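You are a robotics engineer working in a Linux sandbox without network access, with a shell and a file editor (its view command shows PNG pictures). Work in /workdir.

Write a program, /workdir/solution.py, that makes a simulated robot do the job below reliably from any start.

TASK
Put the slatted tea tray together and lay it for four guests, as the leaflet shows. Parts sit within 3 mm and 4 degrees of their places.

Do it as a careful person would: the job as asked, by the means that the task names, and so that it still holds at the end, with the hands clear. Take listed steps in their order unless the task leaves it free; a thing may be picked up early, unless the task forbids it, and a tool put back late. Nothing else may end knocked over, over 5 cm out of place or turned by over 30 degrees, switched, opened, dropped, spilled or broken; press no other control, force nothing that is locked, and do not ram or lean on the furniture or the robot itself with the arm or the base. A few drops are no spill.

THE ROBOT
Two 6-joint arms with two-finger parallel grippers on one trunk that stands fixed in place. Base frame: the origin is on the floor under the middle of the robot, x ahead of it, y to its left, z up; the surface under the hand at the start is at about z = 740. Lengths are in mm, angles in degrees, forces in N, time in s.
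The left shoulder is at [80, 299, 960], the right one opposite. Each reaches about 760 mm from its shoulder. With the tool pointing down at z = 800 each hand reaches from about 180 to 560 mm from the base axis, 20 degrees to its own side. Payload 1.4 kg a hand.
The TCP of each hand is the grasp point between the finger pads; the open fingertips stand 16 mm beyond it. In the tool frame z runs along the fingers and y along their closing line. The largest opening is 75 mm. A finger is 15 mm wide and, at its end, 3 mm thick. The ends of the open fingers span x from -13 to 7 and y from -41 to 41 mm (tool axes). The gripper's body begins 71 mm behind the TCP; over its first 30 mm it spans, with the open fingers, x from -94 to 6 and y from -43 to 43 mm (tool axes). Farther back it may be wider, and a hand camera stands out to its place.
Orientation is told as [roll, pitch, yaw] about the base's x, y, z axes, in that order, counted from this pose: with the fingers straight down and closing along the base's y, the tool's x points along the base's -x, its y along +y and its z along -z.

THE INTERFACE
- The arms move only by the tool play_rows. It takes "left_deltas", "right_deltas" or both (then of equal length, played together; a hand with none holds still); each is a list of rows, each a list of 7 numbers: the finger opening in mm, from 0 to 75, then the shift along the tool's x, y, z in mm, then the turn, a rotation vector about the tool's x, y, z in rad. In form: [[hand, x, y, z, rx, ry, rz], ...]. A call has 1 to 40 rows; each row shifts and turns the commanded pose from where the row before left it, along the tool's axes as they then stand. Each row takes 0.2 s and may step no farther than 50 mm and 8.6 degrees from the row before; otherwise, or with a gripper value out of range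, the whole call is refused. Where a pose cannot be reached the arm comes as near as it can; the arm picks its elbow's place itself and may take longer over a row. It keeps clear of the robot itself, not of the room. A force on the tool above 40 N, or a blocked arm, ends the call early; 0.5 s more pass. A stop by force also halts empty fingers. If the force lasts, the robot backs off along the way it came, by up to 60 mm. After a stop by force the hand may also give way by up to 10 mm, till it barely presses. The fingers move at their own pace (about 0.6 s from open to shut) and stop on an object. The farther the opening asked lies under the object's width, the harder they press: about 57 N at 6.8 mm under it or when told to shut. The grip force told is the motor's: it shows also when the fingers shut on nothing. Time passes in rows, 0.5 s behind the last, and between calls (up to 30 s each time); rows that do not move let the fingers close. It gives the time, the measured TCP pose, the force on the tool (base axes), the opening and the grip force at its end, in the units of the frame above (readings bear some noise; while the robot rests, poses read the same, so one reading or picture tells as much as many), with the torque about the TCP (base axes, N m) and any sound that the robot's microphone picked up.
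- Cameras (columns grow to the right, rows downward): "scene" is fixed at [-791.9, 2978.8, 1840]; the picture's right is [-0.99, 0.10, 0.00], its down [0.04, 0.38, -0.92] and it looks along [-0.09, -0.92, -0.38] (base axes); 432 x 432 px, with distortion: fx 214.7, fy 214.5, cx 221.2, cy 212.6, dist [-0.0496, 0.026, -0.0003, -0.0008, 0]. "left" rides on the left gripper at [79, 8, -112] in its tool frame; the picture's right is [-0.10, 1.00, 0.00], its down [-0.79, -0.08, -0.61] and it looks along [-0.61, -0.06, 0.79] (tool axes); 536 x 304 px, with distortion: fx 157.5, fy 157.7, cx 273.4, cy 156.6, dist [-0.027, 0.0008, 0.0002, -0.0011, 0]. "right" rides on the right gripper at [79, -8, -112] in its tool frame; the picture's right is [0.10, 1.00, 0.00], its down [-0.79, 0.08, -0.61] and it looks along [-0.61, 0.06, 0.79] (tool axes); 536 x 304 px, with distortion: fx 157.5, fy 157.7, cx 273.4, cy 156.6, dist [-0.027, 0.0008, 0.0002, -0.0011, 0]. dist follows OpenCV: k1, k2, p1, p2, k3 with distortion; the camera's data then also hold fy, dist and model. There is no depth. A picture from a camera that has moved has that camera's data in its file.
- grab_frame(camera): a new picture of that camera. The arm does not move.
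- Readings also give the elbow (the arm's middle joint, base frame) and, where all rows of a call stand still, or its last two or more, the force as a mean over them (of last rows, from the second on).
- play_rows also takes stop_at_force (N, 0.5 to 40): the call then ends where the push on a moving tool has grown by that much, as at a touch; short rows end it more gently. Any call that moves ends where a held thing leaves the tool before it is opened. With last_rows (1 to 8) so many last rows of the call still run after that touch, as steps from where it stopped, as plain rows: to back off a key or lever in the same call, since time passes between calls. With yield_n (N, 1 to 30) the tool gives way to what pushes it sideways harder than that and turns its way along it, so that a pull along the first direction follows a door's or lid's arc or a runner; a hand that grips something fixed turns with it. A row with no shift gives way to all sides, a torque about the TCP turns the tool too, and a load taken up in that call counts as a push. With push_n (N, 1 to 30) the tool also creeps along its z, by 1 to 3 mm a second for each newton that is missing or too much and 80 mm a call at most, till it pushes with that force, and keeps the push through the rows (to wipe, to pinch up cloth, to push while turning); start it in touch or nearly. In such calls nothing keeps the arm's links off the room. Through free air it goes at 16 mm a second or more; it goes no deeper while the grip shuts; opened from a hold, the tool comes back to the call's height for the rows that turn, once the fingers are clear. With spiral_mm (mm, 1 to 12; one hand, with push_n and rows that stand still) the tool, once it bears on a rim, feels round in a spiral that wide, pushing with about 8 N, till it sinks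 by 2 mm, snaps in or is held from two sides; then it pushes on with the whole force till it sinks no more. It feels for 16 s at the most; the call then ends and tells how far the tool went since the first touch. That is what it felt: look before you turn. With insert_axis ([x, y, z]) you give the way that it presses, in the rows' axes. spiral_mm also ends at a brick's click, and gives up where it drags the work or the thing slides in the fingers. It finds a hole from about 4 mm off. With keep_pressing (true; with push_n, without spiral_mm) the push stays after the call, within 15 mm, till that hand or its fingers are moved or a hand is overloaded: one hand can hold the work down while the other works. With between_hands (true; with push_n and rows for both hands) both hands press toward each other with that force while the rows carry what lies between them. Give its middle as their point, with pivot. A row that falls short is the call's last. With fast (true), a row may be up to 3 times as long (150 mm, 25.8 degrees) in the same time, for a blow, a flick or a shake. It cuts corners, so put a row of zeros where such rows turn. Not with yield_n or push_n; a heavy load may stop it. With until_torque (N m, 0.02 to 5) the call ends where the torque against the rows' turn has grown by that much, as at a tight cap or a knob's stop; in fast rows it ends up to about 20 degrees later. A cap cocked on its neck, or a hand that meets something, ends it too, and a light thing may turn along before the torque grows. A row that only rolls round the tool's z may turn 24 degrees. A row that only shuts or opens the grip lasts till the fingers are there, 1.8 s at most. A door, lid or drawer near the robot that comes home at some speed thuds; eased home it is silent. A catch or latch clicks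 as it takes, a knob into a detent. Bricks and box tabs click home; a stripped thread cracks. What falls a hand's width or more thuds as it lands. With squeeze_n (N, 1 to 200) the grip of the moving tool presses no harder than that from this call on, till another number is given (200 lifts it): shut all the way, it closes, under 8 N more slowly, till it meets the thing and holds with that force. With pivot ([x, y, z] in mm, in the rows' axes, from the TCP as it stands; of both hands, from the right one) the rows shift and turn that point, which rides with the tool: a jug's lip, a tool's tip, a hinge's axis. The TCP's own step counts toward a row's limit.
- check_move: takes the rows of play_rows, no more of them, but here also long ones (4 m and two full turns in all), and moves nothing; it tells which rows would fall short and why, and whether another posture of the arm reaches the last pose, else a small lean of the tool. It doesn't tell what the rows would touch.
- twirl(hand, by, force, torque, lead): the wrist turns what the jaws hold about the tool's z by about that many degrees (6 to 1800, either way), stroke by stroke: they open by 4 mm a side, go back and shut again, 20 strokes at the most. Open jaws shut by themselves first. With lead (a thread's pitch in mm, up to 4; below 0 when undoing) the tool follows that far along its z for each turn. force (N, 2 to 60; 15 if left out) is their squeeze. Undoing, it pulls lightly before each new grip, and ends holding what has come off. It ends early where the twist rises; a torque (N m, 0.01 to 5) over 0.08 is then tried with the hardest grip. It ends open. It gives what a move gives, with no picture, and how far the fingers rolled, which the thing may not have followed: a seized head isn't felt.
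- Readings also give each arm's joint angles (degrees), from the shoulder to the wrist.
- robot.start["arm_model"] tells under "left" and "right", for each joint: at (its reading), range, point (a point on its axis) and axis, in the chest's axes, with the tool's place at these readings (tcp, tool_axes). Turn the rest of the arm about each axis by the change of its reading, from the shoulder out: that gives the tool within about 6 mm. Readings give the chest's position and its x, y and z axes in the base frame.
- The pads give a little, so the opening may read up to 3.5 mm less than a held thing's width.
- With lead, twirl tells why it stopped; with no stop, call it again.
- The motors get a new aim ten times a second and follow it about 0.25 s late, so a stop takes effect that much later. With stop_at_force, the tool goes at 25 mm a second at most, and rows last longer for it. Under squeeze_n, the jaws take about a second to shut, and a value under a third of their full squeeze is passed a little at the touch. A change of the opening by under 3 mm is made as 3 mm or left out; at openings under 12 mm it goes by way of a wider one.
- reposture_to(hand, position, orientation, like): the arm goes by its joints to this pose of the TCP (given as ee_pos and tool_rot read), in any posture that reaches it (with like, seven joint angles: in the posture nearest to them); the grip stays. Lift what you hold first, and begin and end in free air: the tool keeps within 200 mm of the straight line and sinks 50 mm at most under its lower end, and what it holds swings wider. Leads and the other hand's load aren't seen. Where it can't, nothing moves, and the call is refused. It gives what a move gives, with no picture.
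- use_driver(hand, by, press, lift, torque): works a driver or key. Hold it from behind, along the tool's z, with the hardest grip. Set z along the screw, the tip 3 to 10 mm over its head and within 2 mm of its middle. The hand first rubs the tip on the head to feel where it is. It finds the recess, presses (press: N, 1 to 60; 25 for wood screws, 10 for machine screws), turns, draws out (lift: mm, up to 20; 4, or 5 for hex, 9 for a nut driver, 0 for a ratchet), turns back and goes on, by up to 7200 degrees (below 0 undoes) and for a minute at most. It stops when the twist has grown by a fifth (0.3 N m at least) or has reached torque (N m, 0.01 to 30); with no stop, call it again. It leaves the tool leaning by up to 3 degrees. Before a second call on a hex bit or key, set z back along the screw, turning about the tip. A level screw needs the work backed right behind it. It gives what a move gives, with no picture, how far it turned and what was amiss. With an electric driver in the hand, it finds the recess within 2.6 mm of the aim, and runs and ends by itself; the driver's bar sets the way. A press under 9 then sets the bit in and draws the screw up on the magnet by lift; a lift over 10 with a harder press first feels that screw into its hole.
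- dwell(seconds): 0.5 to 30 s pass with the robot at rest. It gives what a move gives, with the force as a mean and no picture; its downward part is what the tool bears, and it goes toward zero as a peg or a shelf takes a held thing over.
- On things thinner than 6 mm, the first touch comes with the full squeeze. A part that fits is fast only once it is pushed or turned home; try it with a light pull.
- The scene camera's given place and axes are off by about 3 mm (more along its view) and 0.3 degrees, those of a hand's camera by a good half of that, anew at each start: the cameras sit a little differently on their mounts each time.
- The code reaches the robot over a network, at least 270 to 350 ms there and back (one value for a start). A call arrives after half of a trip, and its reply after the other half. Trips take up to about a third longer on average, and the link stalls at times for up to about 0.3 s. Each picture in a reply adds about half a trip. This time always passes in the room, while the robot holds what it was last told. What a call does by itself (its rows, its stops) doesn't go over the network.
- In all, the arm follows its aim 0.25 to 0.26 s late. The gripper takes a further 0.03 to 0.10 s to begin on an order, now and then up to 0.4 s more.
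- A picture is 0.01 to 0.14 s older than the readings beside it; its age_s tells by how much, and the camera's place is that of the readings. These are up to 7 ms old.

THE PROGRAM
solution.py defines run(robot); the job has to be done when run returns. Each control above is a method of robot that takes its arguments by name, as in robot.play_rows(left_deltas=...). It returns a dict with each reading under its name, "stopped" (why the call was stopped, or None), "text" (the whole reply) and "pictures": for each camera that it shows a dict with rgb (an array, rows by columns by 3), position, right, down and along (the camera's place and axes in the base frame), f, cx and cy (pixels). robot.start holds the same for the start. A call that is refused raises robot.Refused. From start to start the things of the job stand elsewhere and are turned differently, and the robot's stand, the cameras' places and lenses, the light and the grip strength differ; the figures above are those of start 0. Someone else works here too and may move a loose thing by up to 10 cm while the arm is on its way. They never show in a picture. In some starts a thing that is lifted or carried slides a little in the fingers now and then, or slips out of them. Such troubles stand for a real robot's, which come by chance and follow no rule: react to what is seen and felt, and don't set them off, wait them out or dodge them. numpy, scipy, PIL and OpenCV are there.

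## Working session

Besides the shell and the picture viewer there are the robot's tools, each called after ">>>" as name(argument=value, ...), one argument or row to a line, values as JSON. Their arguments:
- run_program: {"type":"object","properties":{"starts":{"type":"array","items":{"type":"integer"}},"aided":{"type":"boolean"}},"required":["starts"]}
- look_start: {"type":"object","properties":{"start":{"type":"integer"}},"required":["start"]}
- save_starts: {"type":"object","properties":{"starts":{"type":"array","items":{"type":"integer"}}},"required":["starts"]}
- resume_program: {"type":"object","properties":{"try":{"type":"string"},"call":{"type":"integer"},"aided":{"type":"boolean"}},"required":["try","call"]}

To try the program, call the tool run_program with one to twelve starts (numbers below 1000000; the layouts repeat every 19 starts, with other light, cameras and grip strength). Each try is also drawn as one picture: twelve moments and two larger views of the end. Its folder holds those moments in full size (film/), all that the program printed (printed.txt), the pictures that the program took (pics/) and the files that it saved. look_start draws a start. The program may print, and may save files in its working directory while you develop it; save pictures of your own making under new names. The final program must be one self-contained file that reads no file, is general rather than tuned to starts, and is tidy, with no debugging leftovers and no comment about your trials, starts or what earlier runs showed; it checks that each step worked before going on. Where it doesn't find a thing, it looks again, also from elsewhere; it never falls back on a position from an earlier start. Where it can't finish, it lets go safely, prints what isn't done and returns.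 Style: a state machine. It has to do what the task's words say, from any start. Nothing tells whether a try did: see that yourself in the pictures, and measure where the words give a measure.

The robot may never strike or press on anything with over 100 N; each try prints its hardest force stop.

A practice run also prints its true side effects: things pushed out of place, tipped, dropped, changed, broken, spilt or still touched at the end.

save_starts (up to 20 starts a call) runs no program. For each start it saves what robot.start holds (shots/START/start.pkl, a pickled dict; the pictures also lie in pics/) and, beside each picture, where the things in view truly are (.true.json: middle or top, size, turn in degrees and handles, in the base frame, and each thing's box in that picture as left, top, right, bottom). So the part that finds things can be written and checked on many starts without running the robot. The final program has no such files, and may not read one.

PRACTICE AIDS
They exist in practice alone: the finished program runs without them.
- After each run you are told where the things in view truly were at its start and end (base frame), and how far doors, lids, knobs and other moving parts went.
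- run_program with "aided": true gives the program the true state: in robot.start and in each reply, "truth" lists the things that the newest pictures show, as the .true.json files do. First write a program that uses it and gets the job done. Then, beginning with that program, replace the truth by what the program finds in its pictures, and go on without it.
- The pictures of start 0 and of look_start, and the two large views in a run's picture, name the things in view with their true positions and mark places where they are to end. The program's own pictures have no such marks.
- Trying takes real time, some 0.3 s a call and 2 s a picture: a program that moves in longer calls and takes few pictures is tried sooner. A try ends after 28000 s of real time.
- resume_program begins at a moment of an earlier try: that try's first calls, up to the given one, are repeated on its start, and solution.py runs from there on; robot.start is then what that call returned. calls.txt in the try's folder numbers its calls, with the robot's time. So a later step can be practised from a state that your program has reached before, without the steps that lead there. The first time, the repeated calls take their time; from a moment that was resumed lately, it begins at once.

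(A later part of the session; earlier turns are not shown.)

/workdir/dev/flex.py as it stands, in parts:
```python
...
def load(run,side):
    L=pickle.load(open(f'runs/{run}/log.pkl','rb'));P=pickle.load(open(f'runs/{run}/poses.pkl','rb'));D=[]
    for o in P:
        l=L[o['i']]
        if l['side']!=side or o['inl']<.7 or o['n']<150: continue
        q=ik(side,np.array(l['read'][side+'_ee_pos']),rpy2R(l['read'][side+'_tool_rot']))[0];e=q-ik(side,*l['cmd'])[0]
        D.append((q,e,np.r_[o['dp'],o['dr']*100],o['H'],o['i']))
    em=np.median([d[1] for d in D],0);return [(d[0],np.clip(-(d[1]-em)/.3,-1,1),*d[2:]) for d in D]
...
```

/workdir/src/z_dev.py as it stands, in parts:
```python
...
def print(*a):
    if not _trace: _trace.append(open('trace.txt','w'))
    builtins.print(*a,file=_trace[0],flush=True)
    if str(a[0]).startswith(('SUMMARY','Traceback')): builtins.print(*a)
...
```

```bash
cd /workdir && cat src/z_dev.py; cat dev/tr.sh; wc runs/048_start402/trace.txt; head -c 14000 runs/048_start402/trace.txt
```

```text
# ---- dev hooks
import pickle, time as _time, traceback, builtins
_trace=[]
def print(*a):
    if not _trace: _trace.append(open('trace.txt','w'))
    builtins.print(*a,file=_trace[0],flush=True)
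    if str(a[0]).startswith(('SUMMARY','Traceback')): builtins.print(*a)
np.set_printoptions(linewidth=220, suppress=True, precision=1)
_NAME={'clay teapot':TEAPOT,'clay teapot lid':LID,'tasting cup':CUP,'tea pitcher':PITCHER,'tea sieve':SIEVE,'slat':SLAT,'drip pan':PAN,'tea tray frame':FRAME}
import resource
def _mem(): return resource.getrusage(0).ru_maxrss//1024
class _Rec:
    def __init__(s,robot): s.r=robot;s.Refused=robot.Refused;s.start=robot.start;s.log=[];s.n=0;s.truth=robot.start.get('truth');s.t=0
    def __getattr__(s,name):
        def call(**k):
            try: o=getattr(s.r,name)(**k)
            except s.Refused as e: s.log.append((name,k,str(e)));print('   REFUSED',name,e);raise
            s.n+=1;s.t=o.get('time',s.t)
            if name=='grab_frame': s.truth=o.get('truth')
            s.log.append((name,k,{a:({c:{x:y for x,y in p.items() if x!='rgb'} for c,p in b.items()} if a=='pictures' else b) for a,b in o.items()}))
            extra=[l for l in o['text'].split('\n') if not l.startswith(('time','left_','right_','chest')) and 'joints allow' not in l and 'stops so far' not in l] if name!='grab_frame' else []
            if extra: print('   TEXT',s.n,extra)
            return o
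        return call
def _truth_of(rec,part,ref=None):
    ts=[t for t in rec.truth or [] if _NAME.get(t['name']) is part.shape]
    if not ts or part.local is None: return None
    t=min(ts,key=lambda t:length(np.array(t['centre'][:2])-part.pose[:2,3]))
    return t if length(np.array(t['centre'][:2])-part.pose[:2,3])<35 else None
def _rel(rec,job):
    p,st=job.part,job.stop
    if p is None or p.local is None: return ''
    s=''
    if st is not None and (st.base is None or st.base.local is not None) and length((off:=inverse(st.pose)@p.pose)[:2,3])<30:
        s=f" est {off[:3,3]} yaw {wrap(heading(off),p.shape.period or 1e-9):.1f} lean {lean(off):.1f}"
        t,b=_truth_of(rec,p),st.base and _truth_of(rec,st.base)
        if t and b:
            by=b['yaw']+(180 if st.base.shape is FRAME and abs(wrap(b['yaw']-heading(st.base.pose)))>90 else 0)
            o=inverse(flat(*b['centre'][:2],b['centre'][2]-st.base.shape.height/2,by)@st.place)@flat(*t['centre'][:2],t['centre'][2]-p.shape.height/2,t['yaw'])
            s+=f" TRUE {o[:3,3]} yaw {wrap(heading(o),p.shape.period or 1e-9):.1f} tilt {t.get('tilt')}"
    if job.hand and job.grip is not None and p.parent is not job.hand:
        if job._state in('reach','grasp'): s+=f" grasp {difference(job.hand.pose,job.grasp_pose())}"
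    if p.parent is job.hand: s+=f" inhand {difference(job.grips.held[job.grip],inverse(p.local))}"
    if job._state in('reach','grasp','recover','search','check') and (t:=_truth_of(rec,p)): s+=f" M{p.middle} L{lean(p.pose):.0f} T{t['centre']} {t['yaw']} {t['tilt']}"
    return s
def run(robot):
    if not all(k in robot.start.get('pictures',{}) for k in('left','right')):
        pics={k:(o:=robot.grab_frame(camera=k))['pictures'][k] for k in('left','right')};robot.start={**robot.start,**o,'pictures':pics}
    rec=_Rec(robot);job=Job(rec);job._state='';job._tr=job._n=0;looks=[];look=job.world.look
    def logged(hand,shot=None,fallen=None):
        t0=_time.time();pic=look(hand,shot,fallen);W=job.world;p=job.part
        looks.append(dict(n=0 if shot else rec.n,side=hand.side,state=job._state,cam=hand.camera,mount=hand.mount,width=hand.width,truth=rec.truth,parts=[(q.shape.name,q.pose,q.in_view,q.lost) for q in W.known()]))
        sg=getattr(p,'sighting',None)
        print(f"   {looks[-1]['n']:4d} {hand.side[0]} see {sum(q.in_view for q in W.parts):2d}{'F' if W.frame.in_view else ' '}",'' if p is None else f"{'P%.2f'%sg.agreement if p.in_view else '--'}",[q.shape.name for q in W.known() if q.lost] or '',_rel(rec,job))
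        return pic
    job.world.look=logged
    for name in 'survey choose make_way confirm search reach grasp carry put_aside set_aside set_down let_go check inspect finish recover give_up feel_in'.split():
        def wrapped(f=getattr(job,name),name=name):
            job._state=name;info='';job._n+=1;job._tr+=name=='recover'
            if name=='reach':
                G=job.grips.held[job.grip];info=f"{job.goal.name} {job.hand.side} fam {(GRIPS[job.part.shape]+[None]*5+PINCHES[job.part.shape]).index(job.grips)} at {job.part.pose[:3,3]} lean {lean(job.part.pose):.0f} tilt {180-lean(job.part.pose@G):.0f} to {job.stop and (job.stop.name,job.stop.pose[:2,3])}"
            if name in('carry','check'): info=f'width {job.hand.width}'
            if name not in('choose','let_go'): print(f'{rec.t:6.0f}s {name} {info}')
            m0=_mem();r=f()
            if _mem()>m0+25: print('   MEM',name,m0,'->',_mem())
            return r
        wrapped.__name__=name;setattr(job,name,wrapped)
    if 'DEV' in globals(): DEV(job,rec)
    try: job.run()
    except Exception: print(traceback.format_exc())
    finally:
        pickle.dump(dict(log=rec.log,looks=looks,start={k:v for k,v in robot.start.items() if k!='pictures'},bare=job.world.bare,white=job.world.white),open('log.pkl','wb'))
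        print('SUMMARY',f'troubles {job._tr} states {job._n} mem {_mem()}',[(g.name,g.tries) for g in job.goals if g.tries!=1],'undone',[g.name for g in job.goals if not g.done])
#!/bin/bash
# tr.sh RUN... : only the troubled steps
cd /workdir; for r in "$@"; do echo "== $r"; python3 dev/st.py $r | tail -n +2 | sed 's/!The tray is laid.!//' | grep -E '!|put_aside|confirm|search|lean [1-9][0-9]' | sed -E "s/ to \(('[a-z 0-9]*'), array[^|]*/ to \1/; s/TEXT [0-9]* //g; s/!carry: practice drop!//; s/!\['heard: thud'\]!//; s/!SUMMARY.*//; s/\['stopped in row [0-9]+ \([a-z ]*\): ([a-z ]*)[^!]*/\1/g; s/share [0-9.]* //; s/\.[0-9]+//g" | cut -c1-330; done
  1232  25896 129133 runs/048_start402/trace.txt
     0s survey 
      0 l see 10F   
      0 r see 10F   
      5 l see 10F   
      7 l see  7F   
      9 l see  2F   
     11 l see  0    
     14 r see  6F   
     16 r see  9F   
     18 r see  3    
     20 r see  2    
     23 l see  9F   
     25 l see  8F   
   MEM survey 115 -> 145
    47s reach drip pan left fam 0 at [637.3 183.5 740. ] lean 0 tilt 30 to ('drip pan', array([464.9,  13. ]))
     27 l see  7F P1.00   grasp [34.9 -0.7 56.   1.1 -0.  -0.4] M[638.  183.2 752.5] L0 T[644.0, 195.0, 752.0] -52.0 0
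    52s grasp 
     29 l see  4F P1.00   grasp [ 9.2  2.1 20.7 -0.2 -0.2 -0.2] M[638.5 182.7 752.6] L0 T[644.0, 195.0, 752.0] -52.0 0
     32 l see  4F P1.00   grasp [10.5 -0.6 21.3  0.  -0.1  0.4] M[639.  182.3 752.6] L0 T[644.0, 195.0, 752.0] -52.0 0
     34 l see  4F P1.00   grasp [-1.9  0.  -0.6 -0.3 -0.3  0.3] M[639.  182.5 752.6] L0 T[644.0, 195.0, 752.0] -52.0 0
    65s carry width 5.5
     37 l see  4F P1.00   inhand [ 2.  -0.3  2.6  0.2  0.2 -0.1]
     39 l see  5  P0.68   est [ 4.8 -6.  42.5] yaw -0.4 lean 0.9 TRUE [ 2.8 -2.8 40.7] yaw 0.0 tilt 1 inhand [ 2.  -0.3  2.6 -0.4  0.3 -0. ]
    73s set_down 
     41 l see  5  P1.00   est [ 3.5  0.4 43.8] yaw -0.4 lean 1.0 TRUE [ 1.4  4.2 41.7] yaw 0.0 tilt 1 inhand [ 1.9 -0.5  2.6 -0.6  0.2  0. ]
     44 l see  4  P0.88   est [-1.6  0.8 44.7] yaw 0.3 lean 0.5 TRUE [-3.5  4.9 41.7] yaw 1.0 tilt 0 inhand [ 1.9 -0.6  2.6 -0.7  0.2  0. ]
     46 l see  5F P0.97   est [ 1.   0.9 32.1] yaw 0.6 lean 0.4 TRUE [-2.1  4.9 29.7] yaw 1.0 tilt 0 inhand [ 2.  -0.6  2.7 -0.9  0.1  0.2]
     49 l see  4F P0.99   est [ 0.4  1.5 31.6] yaw 0.1 lean 0.7 TRUE [-3.5  4.9 28.7] yaw 0.0 tilt 1 inhand [ 2.1 -0.6  2.9 -1.2 -0.1  0.4]
    86s put_aside 
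    86s carry width 5.5
     51 l see  5  P0.69   inhand [ 2.  -0.6  2.7 -1.1 -0.3  0.2]
     53 l see  7F P0.99   est [-3.3  1.4 37.3] yaw 0.2 lean 1.4 inhand [ 2.  -0.6  2.7 -0.6 -0.3  0.1]
    92s set_aside 
     55 l see  6F P1.00   est [-3.2  0.9  7.1] yaw 0.3 lean 0.9 inhand [ 2.  -0.5  2.7 -0.4 -0.2  0.1]
     58 l see  6F P1.00   est [-1.   0.8  7.3] yaw 0.1 lean 0.4 inhand [ 2.  -0.5  2.7 -0.4 -0.3  0.1]
     60 l see  4F P1.00   est [0.8 0.6 0.9] yaw 0.0 lean 0.3 inhand [ 2.  -0.5  2.7 -0.4 -0.2  0.1]
   105s check width 15.6
     64 l see  6F P1.00   est [0.5 0.  0. ] yaw 0.2 lean 0.1 M[635.5 194.8 752.5] L0 T[638.0, 207.0, 752.0] -29.0 0
     66 l see  8F P1.00   est [0.2 0.  0. ] yaw 0.1 lean 0.1 M[635.2 194.9 752.5] L0 T[638.0, 207.0, 752.0] -29.0 0
   109s reach drip pan left fam 0 at [635.2 194.9 740. ] lean 0 tilt 30 to ('drip pan', array([466.8,  11.5]))
     68 l see  8F P1.00   grasp [37.4 -6.3 61.   1.   0.5 -0.2] M[634.9 195.1 752.5] L0 T[638.0, 207.0, 752.0] -29.0 0
   111s grasp 
     70 l see  7F P1.00   grasp [18.3 -2.3 25.8  0.6  1.2 -0.2] M[634.8 195.2 752.6] L0 T[638.0, 207.0, 752.0] -29.0 0
     73 l see  8F P1.00   grasp [27.9 -3.6 26.8  0.6  2.3 -0.3] M[634.8 195.3 752.6] L0 T[638.0, 207.0, 752.0] -29.0 0
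grasp: the drip pan is not where it was
   118s recover 
     77 l see  8F P1.00   M[634.6 195.2 752.6] L0 T[638.0, 207.0, 752.0] -29.0 0
   124s reach drip pan left fam 0 at [634.6 195.2 740.1] lean 0 tilt 38 to ('table', array([635., 195.]))
     79 l see  7F P1.00   est [ 0.5 -0.1  0.1] yaw 0.2 lean 0.2 grasp [40.1  2.3 46.1 -0.1  0.  -0.7] M[634.6 195.3 752.6] L0 T[638.0, 207.0, 752.0] -29.0 0
   127s grasp 
     81 l see  7F P1.00   est [ 0.4 -0.1  0.1] yaw 0.2 lean 0.3 grasp [21.6 -0.3 22.2  0.1  0.8  0. ] M[634.6 195.3 752.6] L0 T[638.0, 207.0, 752.0] -29.0 0
     84 l see  7F P1.00   est [ 0.5 -0.1  0.1] yaw 0.2 lean 0.3 grasp [21.8 -3.6 21.3  0.7  1.1 -0.2] M[634.6 195.3 752.6] L0 T[638.0, 207.0, 752.0] -29.0 0
     87 l see  7F P1.00   est [ 0.5 -0.1  0.1] yaw 0.2 lean 0.3 grasp [19.5 -2.6 21.6  0.5  0.5 -0.2] M[634.6 195.4 752.6] L0 T[638.0, 207.0, 752.0] -29.0 0
     90 l see  7F P1.00   est [ 0.5 -0.1  0.2] yaw 0.2 lean 0.3 grasp [15.8 -0.9 18.  -0.   0.1  0.1] M[634.5 195.4 752.7] L0 T[638.0, 207.0, 752.0] -29.0 0
     92 l see  4F P1.00   est [ 0.1 -0.1  0.2] yaw 0.2 lean 0.3 grasp [-5.3  1.2  0.1 -0.1 -0.4  0.1] M[634.9 195.2 752.7] L0 T[638.0, 207.0, 752.0] -29.0 0
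     95 l see  4F P1.00   est [-1.7 -0.3  0.3] yaw 0.3 lean 0.3 grasp [-3.   0.2 -1.  -0.2 -0.1  0.1] M[636.6 194.5 752.8] L0 T[638.0, 207.0, 752.0] -29.0 0
     98 l see  4F P1.00   est [-0.7  0.5  0.3] yaw 0.4 lean 0.3 grasp [ 1.2 -1.2 -0.9 -0.   0.  -0.3] M[635.3 194.3 752.8] L0 T[638.0, 207.0, 752.0] -29.0 0
    101 l see  4F P1.00   est [-1.   0.6  0.3] yaw 0.5 lean 0.3 grasp [-1.1  0.3  0.1 -0.   0.   0.2] M[635.5 194.1 752.8] L0 T[638.0, 207.0, 752.0] -29.0 0
   157s carry width 5.7
    104 l see  6F P0.97   est [10.   4.6 18.8] yaw 0.5 lean 2.4 inhand [ 1.2 -0.8  0.9 -0.1  0.2 -0. ]
    106 l see  7F P0.95   est [ 8.2  3.  34.1] yaw -0.1 lean 1.9 inhand [ 1.2 -0.7  0.9 -0.   0.2  0. ]
   160s set_aside 
    108 l see  4F P0.99   est [2.2 0.1 5.7] yaw 0.2 lean 0.3 inhand [ 1.2 -0.7  0.9 -0.1  0.4  0. ]
set_aside: the left arm was stopped: it rests far from its aim
   166s recover 
   168s carry width 5.7
    113 l see  6F P0.96   est [ 8.7  2.3 23.6] yaw 0.1 lean 2.7 inhand [ 1.2 -0.8  0.9 -0.2  0.3  0.1]
    115 l see  6F P0.91   est [ 2.4 -0.3 37.3] yaw 0.0 lean 0.8 inhand [ 1.2 -0.7  0.9 -0.2  0.3  0.1]
   171s set_aside 
    117 l see  4F P0.98   est [0.  0.3 7.9] yaw 0.3 lean 0.3 inhand [ 1.2 -0.7  0.9 -0.2  0.4  0.1]
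    119 l see  4F P0.99   est [-2.7  0.6  1.1] yaw 0.1 lean 0.5 inhand [ 1.3 -0.7  0.9 -0.3  0.4  0.1]
   181s check width 15.8
    123 l see  8F P1.00   est [-2.3  0.5  0. ] yaw -0.1 lean 0.1 M[636.7 193.4 752.5] L0 T[640.0, 205.0, 752.0] -29.0 0
    125 l see  6F P1.00   est [-1.9  0.7  0. ] yaw -0.1 lean 0.1 M[636.3 193.5 752.5] L0 T[640.0, 205.0, 752.0] -29.0 0
   184s reach drip pan left fam 0 at [636.3 193.5 740. ] lean 0 tilt 38 to ('table', array([635., 195.]))
    127 l see  7F P1.00   est [-1.7  0.6  0. ] yaw -0.1 lean 0.1 grasp [50.6 -3.  52.4  0.4  1.5 -0.5] M[636.1 193.7 752.5] L0 T[640.0, 205.0, 752.0] -29.0 0
   187s grasp 
    129 l see  6F P1.00   est [-1.7  0.6  0.1] yaw -0.1 lean 0.2 grasp [16.7 -1.2 18.6  0.3  0.5  0.1] M[636.1 193.6 752.6] L0 T[640.0, 205.0, 752.0] -29.0 0
    131 l see  4F P1.00   est [-2.2  0.7  0.1] yaw -0.1 lean 0.2 grasp [-1.2  1.2  0.8 -0.2  0.   0.1] M[636.6 193.3 752.6] L0 T[640.0, 205.0, 752.0] -29.0 0
    134 l see  4F P1.00   est [-2.3  0.8  0.2] yaw -0.0 lean 0.2 grasp [ 6.4 -2.3  0.8  0.3  1.  -0.3] M[636.6 193.2 752.7] L0 T[640.0, 205.0, 752.0] -29.0 0
    137 l see  4F P1.00   est [-2.5  0.9  0.2] yaw -0.0 lean 0.3 grasp [ 2.4 -1.3  0.5  0.2  0.5 -0.2] M[636.7 193.1 752.7] L0 T[640.0, 205.0, 752.0] -29.0 0
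    140 l see  4F P1.00   est [-2.6  0.9  0.2] yaw -0.0 lean 0.3 grasp [ 3.3 -1.   2.6  0.2  0.3 -0.2] M[636.8 192.9 752.7] L0 T[640.0, 205.0, 752.0] -29.0 0
   207s carry width 5.5
    143 l see  7F P0.99   est [ 9.   3.9 17.7] yaw 0.1 lean 2.6 inhand [-3.   0.1 -1.6  0.1  0.  -0.1]
    145 l see  7F P0.99   est [ 7.6  3.6 29.2] yaw -0.1 lean 2.0 inhand [-3.   0.2 -1.6  0.2 -0.  -0.1]
   210s set_aside 
    147 l see  4F P1.00   est [2.  0.5 5. ] yaw -0.1 lean 0.6 inhand [-3.   0.2 -1.6  0.1  0.  -0.1]
    150 l see  4F P0.97   est [-3.5 -1.9 11.4] yaw 0.1 lean 0.9 inhand [-2.9  0.1 -1.6  0.1  0.1 -0.1]
    153 l see  4F P1.00   est [-0.3 -0.2  6.9] yaw 0.1 lean 0.2 inhand [-2.9  0.2 -1.6  0.   0.1 -0.1]
    155 l see  4F P1.00   est [-2.  -0.8  0.6] yaw 0.2 lean 0.5 inhand [-2.9  0.1 -1.6  0.   0.1 -0.1]
   226s check width 15.6
    159 l see  7F P1.00   est [-2.  -1.5  0. ] yaw -0.0 lean 0.1 M[637.5 195.3 752.5] L0 T[640.0, 208.0, 752.0] -29.0 0
    161 l see  7F P1.00   est [-1.6 -1.5  0. ] yaw -0.1 lean 0.1 M[637.1 195.5 752.5] L0 T[640.0, 208.0, 752.0] -29.0 0
   230s reach drip pan left fam 0 at [637.1 195.5 740. ] lean 0 tilt 38 to ('table', array([635., 195.]))
    163 l see  7F P1.00   est [-1.4 -1.5  0. ] yaw -0.1 lean 0.2 grasp [38.2  1.1 53.1 -0.  -0.2  0.1] M[636.9 195.6 752.5] L0 T[640.0, 208.0, 752.0] -29.0 0
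   232s grasp 
    165 l see  6F P1.00   est [-1.3 -1.5  0. ] yaw -0.0 lean 0.2 grasp [22.7 -2.5 19.4  0.5  1.2 -0.3] M[636.8 195.7 752.5] L0 T[640.0, 208.0, 752.0] -29.0 0
    168 l see  6F P1.00   est [-1.2 -1.6  0.1] yaw -0.0 lean 0.3 grasp [17.5 -1.5 17.9  0.4  0.5 -0.2] M[636.8 195.8 752.6] L0 T[640.0, 208.0, 752.0] -29.0 0
    171 l see  7F P1.00   est [-1.2 -1.6  0.1] yaw -0.0 lean 0.3 grasp [20.9 -0.5 18.9 -0.1  0.9 -0.3] M[636.8 195.8 752.6] L0 T[640.0, 208.0, 752.0] -29.0 0
    174 l see  5F P1.00   est [-1.2 -1.6  0.1] yaw -0.0 lean 0.3 grasp [13.4  0.9 18.  -0.2 -0.1 -0. ] M[636.8 195.9 752.6] L0 T[640.0, 208.0, 752.0] -29.0 0
    176 l see  4F P1.00   est [-1.6 -1.6  0.2] yaw -0.0 lean 0.3 grasp [-2.1  1.1  0.3 -0.2 -0.1 -0.1] M[637.1 195.6 752.7] L0 T[640.0, 208.0, 752.0] -29.0 0
    179 l see  4F P1.00   est [-1.8 -1.5  0.2] yaw -0.0 lean 0.3 grasp [ 1.7 -0.6  0.1  0.   0.2 -0. ] M[637.3 195.4 752.7] L0 T[640.0, 208.0, 752.0] -29.0 0
   256s carry width 5.7
    182 l see  5F P0.98   est [ 8.9  0.9 17.7] yaw 0.0 lean 2.4 inhand [-2.9  0.4  0.4  0.  -0.2 -0.3]
    184 l see  7F P0.92   est [ 3.  -1.4 38.6] yaw 0.4 lean 0.4 inhand [-3.   0.3  0.5  0.  -0.3 -0.2]
   258s set_aside 
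    186 l see  4F P1.00   est [4.7 0.2 3.4] yaw 0.3 lean 1.0 inhand [-3.   0.1  0.5 -0.  -0.2 -0.2]
set_aside: the left arm was stopped: it rests far from its aim
   264s recover 
   266s carry width 5.7
    191 l see  6F P0.99   est [13.4  3.8 19.4] yaw 0.1 lean 3.4 inhand [-3.1 -0.3  0.6 -0.1 -0.2 -0. ]
    193 l see  7F P0.94   est [ 2.9 -1.2 34.8] yaw 0.3 lean 0.8 inhand [-3.1 -0.1  0.6  0.  -0.2 -0. ]
   269s set_aside 
    195 l see  4F P0.99   est [0.9 0.1 7.9] yaw 0.1 lean 0.1 inhand [-3.1 -0.2  0.6 -0.1 -0.1 -0. ]
    197 l see  4F P1.00   est [-1.6  0.8  0.5] yaw -0.1 lean 0.5 inhand [-3.1 -0.3  0.6 -0.2 -0.1 -0. ]
   279s check width 15.8
    201 l see  8F P1.00   est [-1.4  0.1  0. ] yaw -0.3 lean 0.1 M[636.2 194.2 752.5] L0 T[639.0, 207.0, 752.0] -29.0 0
    203 l see  6F P1.00   est [-1.1  0.3  0. ] yaw -0.3 lean 0.1 M[635.7 194.2 752.5] L0 T[639.0, 207.0, 752.0] -29.0 0
   283s reach drip pan left fam 0 at [635.8 194.2 740. ] lean 0 tilt 38 to ('table', array([635., 195.]))
    205 l see  7F P1.00   est [-0.9  0.3  0. ] yaw -0.4 lean 0.2 grasp [46.2  0.6 53.4 -0.   0.6 -0.4] M[635.6 194.3 752.5] L0 T[639.0, 207.0, 752.0] -29.0 0
   286s grasp 
    207 l see  7F P1.00   est [-0.9  0.3  0.1] yaw -0.3 lean 0.2 grasp [20.5 -1.1 18.1  0.2  1.  -0.3] M[635.6 194.4 752.6] L0 T[639.0, 207.0, 752.0] -29.0 0
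    210 l see  6F P1.00   est [-0.8  0.4  0.1] yaw -0.3 lean 0.2 grasp [17.2 -2.5 17.2  0.3  1.  -0.1] M[635.5 194.3 752.6] L0 T[639.0, 207.0, 752.0] -29.0 0
    213 l see  7F P1.00   est [-0.8  0.3  0.1] yaw -0.3 lean 0.3 grasp [14.2  0.  19.6 -0.1 -0.3  0.1] M[635.5 194.3 752.6] L0 T[639.0, 207.0, 752.0] -29.0 0
    215 l see  4F P1.00   est [-1.2  0.4  0.1] yaw -0.3 lean 0.3 grasp [ 0.1 -0.1  0.2  0.   0.1  0. ] M[635.8 194.1 752.6] L0 T[639.0, 207.0, 752.0] -29.0 0
   302s carry width 5.5
    218 l see  6F P0.98   est [ 8.4  3.7 19.4] yaw -0.1 lean 2.2 inhand [ 1.6 -0.4  0.8 -0.1  0.1  0.1]
    220 l see  7F P0.98   est [ 8.4  3.4 30.4] yaw -0.3 lean 1.9 inhand [ 1.5 -0.4  0.8 -0.1  0.1  0.1]
   305s set_aside 
    222 l see  4F P0.98   est [1.4 0.9 6.7] yaw 0.2 lean 0.3 inhand [ 1.5 -0.5  0.9 -0.1  0.2  0.1]
    224 l see  4F P0.99   est [-2.   0.1  0.6] yaw 0.0 lean 0.4 inhand [ 1.6 -0.5  0.9 -0.2  0.3  0.1]
   314s check width 15.6
    228 l see  8F P1.00   est [-2.  -0.1  0. ] yaw -0.2 lean 0.1 M[636.8 194.1 752.5] L0 T[640.0, 207.0, 752.0] -29.0 0
    230 l see  7F P1.00   est [-1.7  0.2  0. ] yaw -0.3 lean 0.1 M[636.4 194.  752.5] L0 T[640.0, 207.0, 752.0] -29.0 0
   318s reach drip pan left fam 0 at [636.4 194.  740. ] lean 0 tilt 38 to ('table', array([635., 195.]))
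    232 l see  6F P1.00   est [-1.6  0.2  0. ] yaw -0.3 lean 0.1 grasp [43.6  1.1 53.1 -0.2  0.4 -0.3] M[636.3 194.  752.5] L0 T[640.0, 207.0, 752.0] -29.0 0
   320s grasp 
    234 l see  7F P1.00   est [-1.5  0.2  0.1] yaw -0.2 lean 0.2 grasp [21.4 -1.2 19.8  0.2  1.1 -0.2] M[636.2 194.1 752.6] L0 T[640.0, 207.0, 752.0] -29.0 0
    237 l see  7F P1.00   est [-1.5  0.2  0.1] yaw -0.2 lean 0.2 grasp [21.8 -2.1 21.1  0.3  0.9 -0.2] M[636.1 194.1 752.6] L0 T[640.0, 207.0, 752.0] -29.0 0
    240 l see  5F P1.00   est [-1.4  0.2  0.1] yaw -0.2 lean 0.2 grasp [11.5  0.2 15.8 -0.  -0.1  0. ] M[636.  194.1 752.6] L0 T[640.0, 207.0, 752.0] -29.0 0
    243 l see  5F P1.00   est [-1.3  0.2  0.1] yaw -0.1 lean 0.3 grasp [17.8 -1.  19.7  0.1  0.5 -0.2] M[636.  194.2 752.6] L0 T[640.0, 207.0, 752.0] -29.0 0
    245 l see  4F P1.00   est [-1.8  0.3  0.2] yaw -0.1 lean 0.2 grasp [-3.7  1.  -0.5 -0.3 -0.4 -0. ] M[636.4 193.9 752.7] L0 T[640.0, 207.0, 752.0] -29.0 0
    248 l see  4F P1.00   est [-2.   0.3  0.2] yaw -0.1 lean 0.3 grasp [ 5.3 -1.1  3.1  0.2  0.8 -0. ] M[636.5 193.8 752.7] L0 T[639.0, 207.0, 752.0] -29.0 0
    251 l see  4F P1.00   est [-2.2  0.4  0.2] yaw -0.1 lean 0.3 grasp [ 3.7 -1.8  1.4  0.4  0.7 -0. ] M[636.7 193.6 752.7] L0 T[639.0, 207.0, 752.0] -29.0 0
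    254 l see  4F P1.00   est [-2.3  0.4  0.2] yaw -0.1 lean 0.3 grasp [ 1.9 -0.7  0.3  0.1  0.4  0. ] M[636.7 193.6 752.7] L0 T[639.0, 207.0, 752.0] -29.0 0
   350s carry width 5.5
    257 l see  7F P0.97   est [ 8.5  5.1 18.5] yaw 0.1 lean 2.5 inhand [ 1.5 -0.4  2.2  0.   0.2  0.1]
    259 l see  6F P0.98   est [ 8.7  4.7 22.6] yaw -0.2 lean 2.5 inhand [ 1.5 -0.5  2.3 -0.   0.2  0.1]
   353s set_aside 
    261 l see  4F P0.99   est [3.3 2.5 3.1] yaw -0.0 lean 0.9 inhand [ 1.5 -0.6  2.3 -0.2  0.3  0.1]
set_aside: the left arm was stopped: it rests far from its aim
   358s recover 
   361s carry width 5.5
    266 l see  7F P0.98   est [ 9.4  3.  32.1] yaw 0.0 lean 2.2 inhand [ 1.4 -0.4  2.3 -0.   0.1  0.1]
    268 l see  7F P0.91   est [ 2.8  0.2 36.4] yaw 0.1 lean 0.9 inhand [ 1.4 -0.4  2.3 -0.1  0.2  0.1]
```

```bash
cd /workdir && cat > /tmp/a.py <<'E'
import pickle,sys,numpy as np
np.set_printoptions(linewidth=220,suppress=True,precision=1)
L=pickle.load(open(f'runs/{sys.argv[1]}/log.pkl','rb'))['log']
a,b=int(sys.argv[2]),int(sys.argv[3]);side=sys.argv[4]
n=0
for name,k,o in L:
    if isinstance(o,str): print('refused',o);continue
    n+=1
    if a<=n<=b and name!='grab_frame':
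        rows=k.get(side+'_deltas')
        print(n,name,len(rows) if rows else '',np.array(o[side+'_ee_pos']),np.array(o[side+'_joint angles']),np.array(o[side+'_force']),o['stopped'],round(o['time'],1), np.array(rows)[:,1:4].sum(0) if rows else '')
E
python3 /tmp/a.py 048_start402 66 125 left; sed -n 252,332p src/f_planner.py
```

```text
67 play_rows 4 [639.4 210.4 837.8] [  7.5  60.7   0.   48.2  41.1  80.2 -21.1] [6.3 0.  0.9] None 111.3 [14.6 -2.7 28.8]
69 play_rows 8 [639.  206.8 797.2] [  7.7  62.5   0.   54.3  32.9  79.5 -20.9] [2.  0.  1.5] None 114.4 [24.1 -6.1 39.4]
71 play_rows 2 [637.3 206.7 801.8] [  7.7  62.5   0.   53.   34.8  79.5 -20.9] [-8.5  1.1  0.6] None 116.3 [ -8.7   0.8 -11. ]
72 play_rows 4 [645.6 204.7 803.4] [  7.7  63.2   0.   51.8  33.6  79.3 -20.8] [-7.8  0.7  0.5] None 118.0 [-5.4  3.3  5.8]
74 play_rows 3 [645.9 204.6 803.6] [  7.8  63.2   0.   51.8  33.6  79.3 -20.8] [-5.8  0.7  1. ] None 120.1 [0. 0. 0.]
75 play_rows 10 [645.7 204.2 876.3] [  7.8  60.4   0.   40.8  47.   79.2 -21. ] [ 2.3 -0.8 -0.9] None 122.9 [-50.8   4.4 -73.2]
76 reposture_to  [645.8 204.2 876.2] [  7.8  60.4   0.   40.7  47.   79.2 -21. ] [-1.3  0.9 -1.4] None 124.0 
78 play_rows 9 [637.8 206.1 827.5] [  6.9  53.7   0.   66.7  22.8  76.6 -20.4] [ 8.1 -1.  -0.8] None 127.4 [39.8 -2.3 35.2]
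80 play_rows 6 [638.4 209.1 796.1] [  6.5  56.1   0.   69.9  16.5  76.4 -19.9] [-1.5  0.8  1.5] None 130.1 [34.2  0.5 34.8]
82 play_rows 2 [634.9 212.4 795.1] [  6.4  56.    0.   69.9  17.7  76.8 -20. ] [-0.5 -0.8 -0.9] None 131.9 [-16.4   6.8 -15.3]
83 play_rows 3 [639.4 208.9 795.4] [  6.6  56.2   0.   70.2  15.9  76.7 -20.2] [0.5 0.5 1.9] None 133.4 [ 20.2 -10.5  18.3]
85 play_rows 2 [631.5 208.4 792.8] [  6.6  56.1   0.   70.1  18.1  76.3 -20.3] [-2.6  0.7 -1.7] None 135.2 [-21.    1.  -16.8]
86 play_rows 3 [637.5 209.3 794.2] [  6.7  56.3   0.   70.   16.5  76.8 -20.2] [-5.8  0.7  0.7] None 136.7 [14.   2.4 16.1]
88 play_rows 2 [634.9 208.1 796.6] [  6.7  56.2   0.   69.2  18.4  76.3 -20.2] [-1.8  0.3 -1.4] None 138.5 [-13.1  -3.3 -15.7]
89 play_rows 3 [636.3 208.8 788.9] [  6.6  57.    0.   69.6  16.8  76.4 -20.1] [1.  0.3 2.3] None 139.9 [28.1 -2.  19.7]
91 play_rows 5 [631.5 209.5 762. ] [  6.6  59.2   0.   71.8  13.1  76.5 -20.1] [0.  0.8 1.9] None 142.3 [15.1 -0.8 17.8]
93 play_rows 3 [633.1 209.9 768.5] [  6.7  59.    0.   70.3  15.2  76.9 -20.1] [-1.3  0.  -3.4] None 144.3 [-29.1   5.2 -19.5]
94 play_rows 2 [636.5 208.  765.8] [  6.6  59.6   0.   70.3  13.5  76.3 -20. ] [-6.9  0.9  3.8] None 145.6 [24.8 -7.9 19.3]
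96 play_rows 3 [636.  208.4 769.7] [  6.7  59.3   0.   69.5  15.2  76.6 -19.9] [-3.3  0.1 -2.4] None 147.7 [-28.1   7.7 -21.1]
97 play_rows 2 [637.6 207.3 765.6] [  6.7  60.    0.   69.5  14.   76.4 -20.4] [-6.4  0.9  1.7] None 148.9 [25.3 -7.4 19.2]
99 play_rows 3 [633.3 208.7 766.9] [  6.8  59.4   0.   69.9  15.3  76.8 -20. ] [ 6.5 -0.3 -1.6] None 151.0 [-12.9   2.3 -17.4]
100 play_rows 2 [635.  207.  764.6] [  6.8  59.5   0.   70.6  13.5  76.4 -19.9] [-3.6  1.3  2.5] None 152.3 [14.9 -4.1 17.1]
102 play_rows 3 [635.  206.2 763.8] [  6.8  59.5   0.   70.9  13.1  76.4 -19.8] [-1.6  0.2  2.4] None 155.1 [0. 0. 0.]
103 play_rows 6 [624.8 207.7 784.3] [  6.8  56.6   0.   70.4  18.9  76.4 -19.8] [-1.  -0.1 -2.5] None 157.2 [-40.5   4.3 -39.2]
105 play_rows 7 [627.  208.1 798.3] [  6.8  55.4   0.   69.5  20.6  76.4 -20.4] [ 0.6  0.  -0.1] None 160.1 [11.  -1.8  6.8]
107 play_rows 5 [633.1 208.4 769.8] [  6.8  58.8   0.   70.5  14.9  76.8 -20.3] [-0.7  0.6  0.7] None 162.6 [15.4  2.7 25.4]
109 play_rows 3 [632.4 208.  773.8] [  6.8  58.7   0.   69.5  16.8  76.8 -20.4] [-2.1  0.4 -4.3] None 164.6 [-29.1   3.4 -20.7]
110 reposture_to  [628.4 209.2 771.6] [  6.8  58.7   0.   69.5  17.7  76.9 -20.3] [-0.8  0.8 -0.5] None 165.7 
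111 play_rows 4 [627.  209.6 787.3] [  6.8  57.    0.   68.8  20.6  76.9 -20.3] [-0.7  0.7 -3.1] None 167.4 [-31.    4.6 -27.4]
112 reposture_to  [627.4 209.2 789. ] [  6.8  57.    0.   68.4  21.   76.9 -20.3] [-4.6  1.4 -3.6] None 168.4 
114 play_rows 7 [633.3 207.8 801.7] [  6.9  55.9   0.   68.1  20.6  76.8 -20.3] [ 2.7  0.7 -1.4] None 171.3 [ 4.7 -3.   8.3]
116 play_rows 5 [634.7 206.7 771.8] [  6.9  58.5   0.   70.8  14.3  76.9 -20. ] [0.  0.  0.4] None 174.0 [18.2 -1.6 24.5]
118 play_rows 6 [637.2 207.6 764.8] [  6.8  59.8   0.   70.2  13.4  76.7 -20.2] [-6.2  0.1  0.5] None 176.7 [0.1 7.2 6.4]
120 play_rows 3 [645.  206.8 771.2] [  6.7  59.9   0.   69.   13.   76.5 -20.2] [-5.8 -0.2  0. ] None 178.7 [0. 0. 0.]
121 play_rows 7 [654.2 206.1 814.4] [  6.7  56.5   0.   66.1  17.4  76.4 -20.5] [-1.8  0.3 -2.1] None 180.9 [-47.1   7.6 -38.7]
122 play_rows 2 [659.3 205.1 832.6] [  6.7  55.2   0.   65.2  18.1  76.5 -20.5] [ 1.7  0.  -2.5] None 182.2 [-15.3   3.1  -9.7]
124 play_rows 4 [662.1 205.2 872.1] [  6.7  52.8   0.   60.7  24.4  76.4 -20.5] [ 0.6 -0.5 -2.1] None 184.4 [-27.7   3.4 -26.8]
        spots = flat(x[:, None], y[:, None], z[:, None], np.arange(0, shape.period or 1, 30)).reshape(-1, 4, 4)
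        footprint = apply(spots, sole(shape)[::1 + len(sole(shape)) // 100])
        return spots[(self.depths(footprint, 20)[0] < 1) & world.work_area()[cells_under(footprint, CELL)].all(-1)]

    def staging(self, hand, grips, picks, places):
        """The best plan that leaves the part on the table, from where some hand can take it on to the target. The spots are
        ranked roughly, by the arms' reach with a few grips, and then tried in full."""
        main, spots, best = GRIPS[self.part.shape][0], self.free_spots(), Plan()
        if not len(spots):
            return best
        rough, onward = np.full(len(spots), np.inf), np.full(len(spots), 5 * STAGING_COST)
        for k in np.argsort(picks)[:6]:
            tools = spots[:, None] @ grips.held[grips.kind == grips.kind[k]][::1 if self.part.shape.period else 3]
            rough = np.minimum(rough, picks[k] + self.reach_costs(hand, tools).min(1))
        for other, costs in places.items():
            costs = costs + main.cost
            for k in np.argsort(costs + 0.01 * np.cos(np.arange(len(costs))))[:6]:
                onward = np.minimum(onward, costs[k] + self.reach_costs(other, spots @ main.held[k]))
        haul = 0.03 * length(spots[:, :2, 3] - self.part.pose[:2, 3])
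        rough += onward + haul + STAGING_COST
        for tried, i in enumerate(np.argsort(rough)[:200]):
            if rough[i] >= best.cost or tried > 30 and best.cost < np.inf:
                break
            there = picks + self.place_costs(hand, grips, spots[i])
            rest = min((self.pick_costs(other, main, spots[i], main.opening) + costs).min() for other, costs in places.items())
            best = cheapest(best, Plan(there.min() + rest + haul[i] + STAGING_COST, hand, grips, there.argmin(), spots[i]))
        return best

    def spot_for(self, hand, opening):
        """A pose on the table for the held part: upright, or so nearly that it tips upright; else lying as it is, but
        where it can be taken better; else as nearly upright as it can be."""
        shape, held, best = self.part.shape, inverse(self.part.local), (np.inf, None)
        spots, fingers = self.free_spots(), apply(held, hand.gripper.cloud(opening))
        if not shape.period == 360:
            spots = (spots[:, None] @ symmetries(shape)[::1 if shape.period else 3]).reshape(-1, 4, 4)
        lefts = np.unique(np.maximum(0, 180 - lean(held) - np.array([61, 53, 45, 35])))
        attitudes, lying = [nudge(np.r_[0, 0, 0, unit(np.cross(held[:3, 2], -UP)) * left]) for left in lefts], pose(R=self.part.pose[:3, :3])
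        for attitude in attitudes + [lying]:
            penalty = 100 if attitude is lying else 2 * lean(attitude) + 300 * (lean(attitude) > TIPS_BACK + 3)
            penalty += 600 * max(0, abs((attitude @ held)[2, 1]) - 0.45)
            if penalty > best[0] or not len(spots):
                continue
            x, y, _ = attitude[:3, :3] @ shape.middle
            lowest = min(apply(attitude, shape.extremes)[:, 2].min(), apply(attitude, fingers)[:, 2].min() - 2)
            poses = spots @ flat(-x, -y, -lowest) @ attitude
            costs = self.costs(hand, poses @ held, opening) + penalty + 0.03 * length(poses[:, :2, 3] - self.part.pose[:2, 3])
            if attitude is lying:
                costs[costs < np.inf] += self.righting_costs(poses[costs < np.inf], lying)
            best = min(best, (costs.min(), poses[costs.argmin()]), key=lambda option: option[0])
        return best[1]

    def righting_costs(self, poses, attitude):
        """The cost of taking a part that lies at each of some poses so that it can be stood up."""
        costs = np.full(len(poses), np.inf)
        for grips, hand in product(PINCHES[self.part.shape], self.world.hands):
            tools = attitude @ grips.held
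            own = grips.cost + 80 * np.abs(tools[:, 2, 1]) + np.where((grips.left < TIPS_BACK) & (lean(tools) > 125), 0, np.inf)
            for k in np.argsort(own)[:min(5, (own < np.inf).sum())]:
                costs = np.minimum(costs, own[k] + self.costs(hand, poses @ grips.held[k], grips.opening))
        return costs

    def turn_for(self, hand, target, opening):
        """The turn of the held part, among those that look alike, with which it is best set down; None if there is none."""
        turns = symmetries(self.part.shape)
        tools = target @ turns @ inverse(self.part.local)
        costs = self.costs(hand, tools, opening) + 0.02 * np.abs(hand.joints_for(tools)[0][:, 5])
        return turns[costs.argmin()] if costs.min() < np.inf else None

    def viewpoint(self, hand, point, height, spin=0.0):
        """The tool pose from which the camera best sees a point from about this height; None if there is none."""
        towards = np.degrees(np.arctan2(*(point - hand.shoulder)[1::-1]))
        tilt, swerve, rise = (grid.ravel() for grid in np.meshgrid(np.arange(-20, 51, 10), (-30, 0, 30), (0, 40, 80)))
        R = turn(2, towards + spin + swerve) @ turn(1, -tilt) @ DOWN
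        ray = R @ unit(np.array([-0.3, 0, 1]))
        tools = pose(point + ray * ((height + rise) / ray[:, 2])[:, None] - R @ hand.mount[:3, 3], R)
        clear = self.depths(apply(tools, hand.gripper.cloud(WIDE_OPEN)), 20)[0] < -20
        costs = np.where(clear & (hand.joints_for(tools)[1] > 15), np.abs(tilt) + np.abs(swerve) + 0.5 * rise, np.inf)
        return tools[costs.argmin()] if costs.min() < np.inf else None

    def route(self, hand, target):
        """Joint readings that lead to a tool pose: up, across as low as is safe for a load that may swing, and down."""
```

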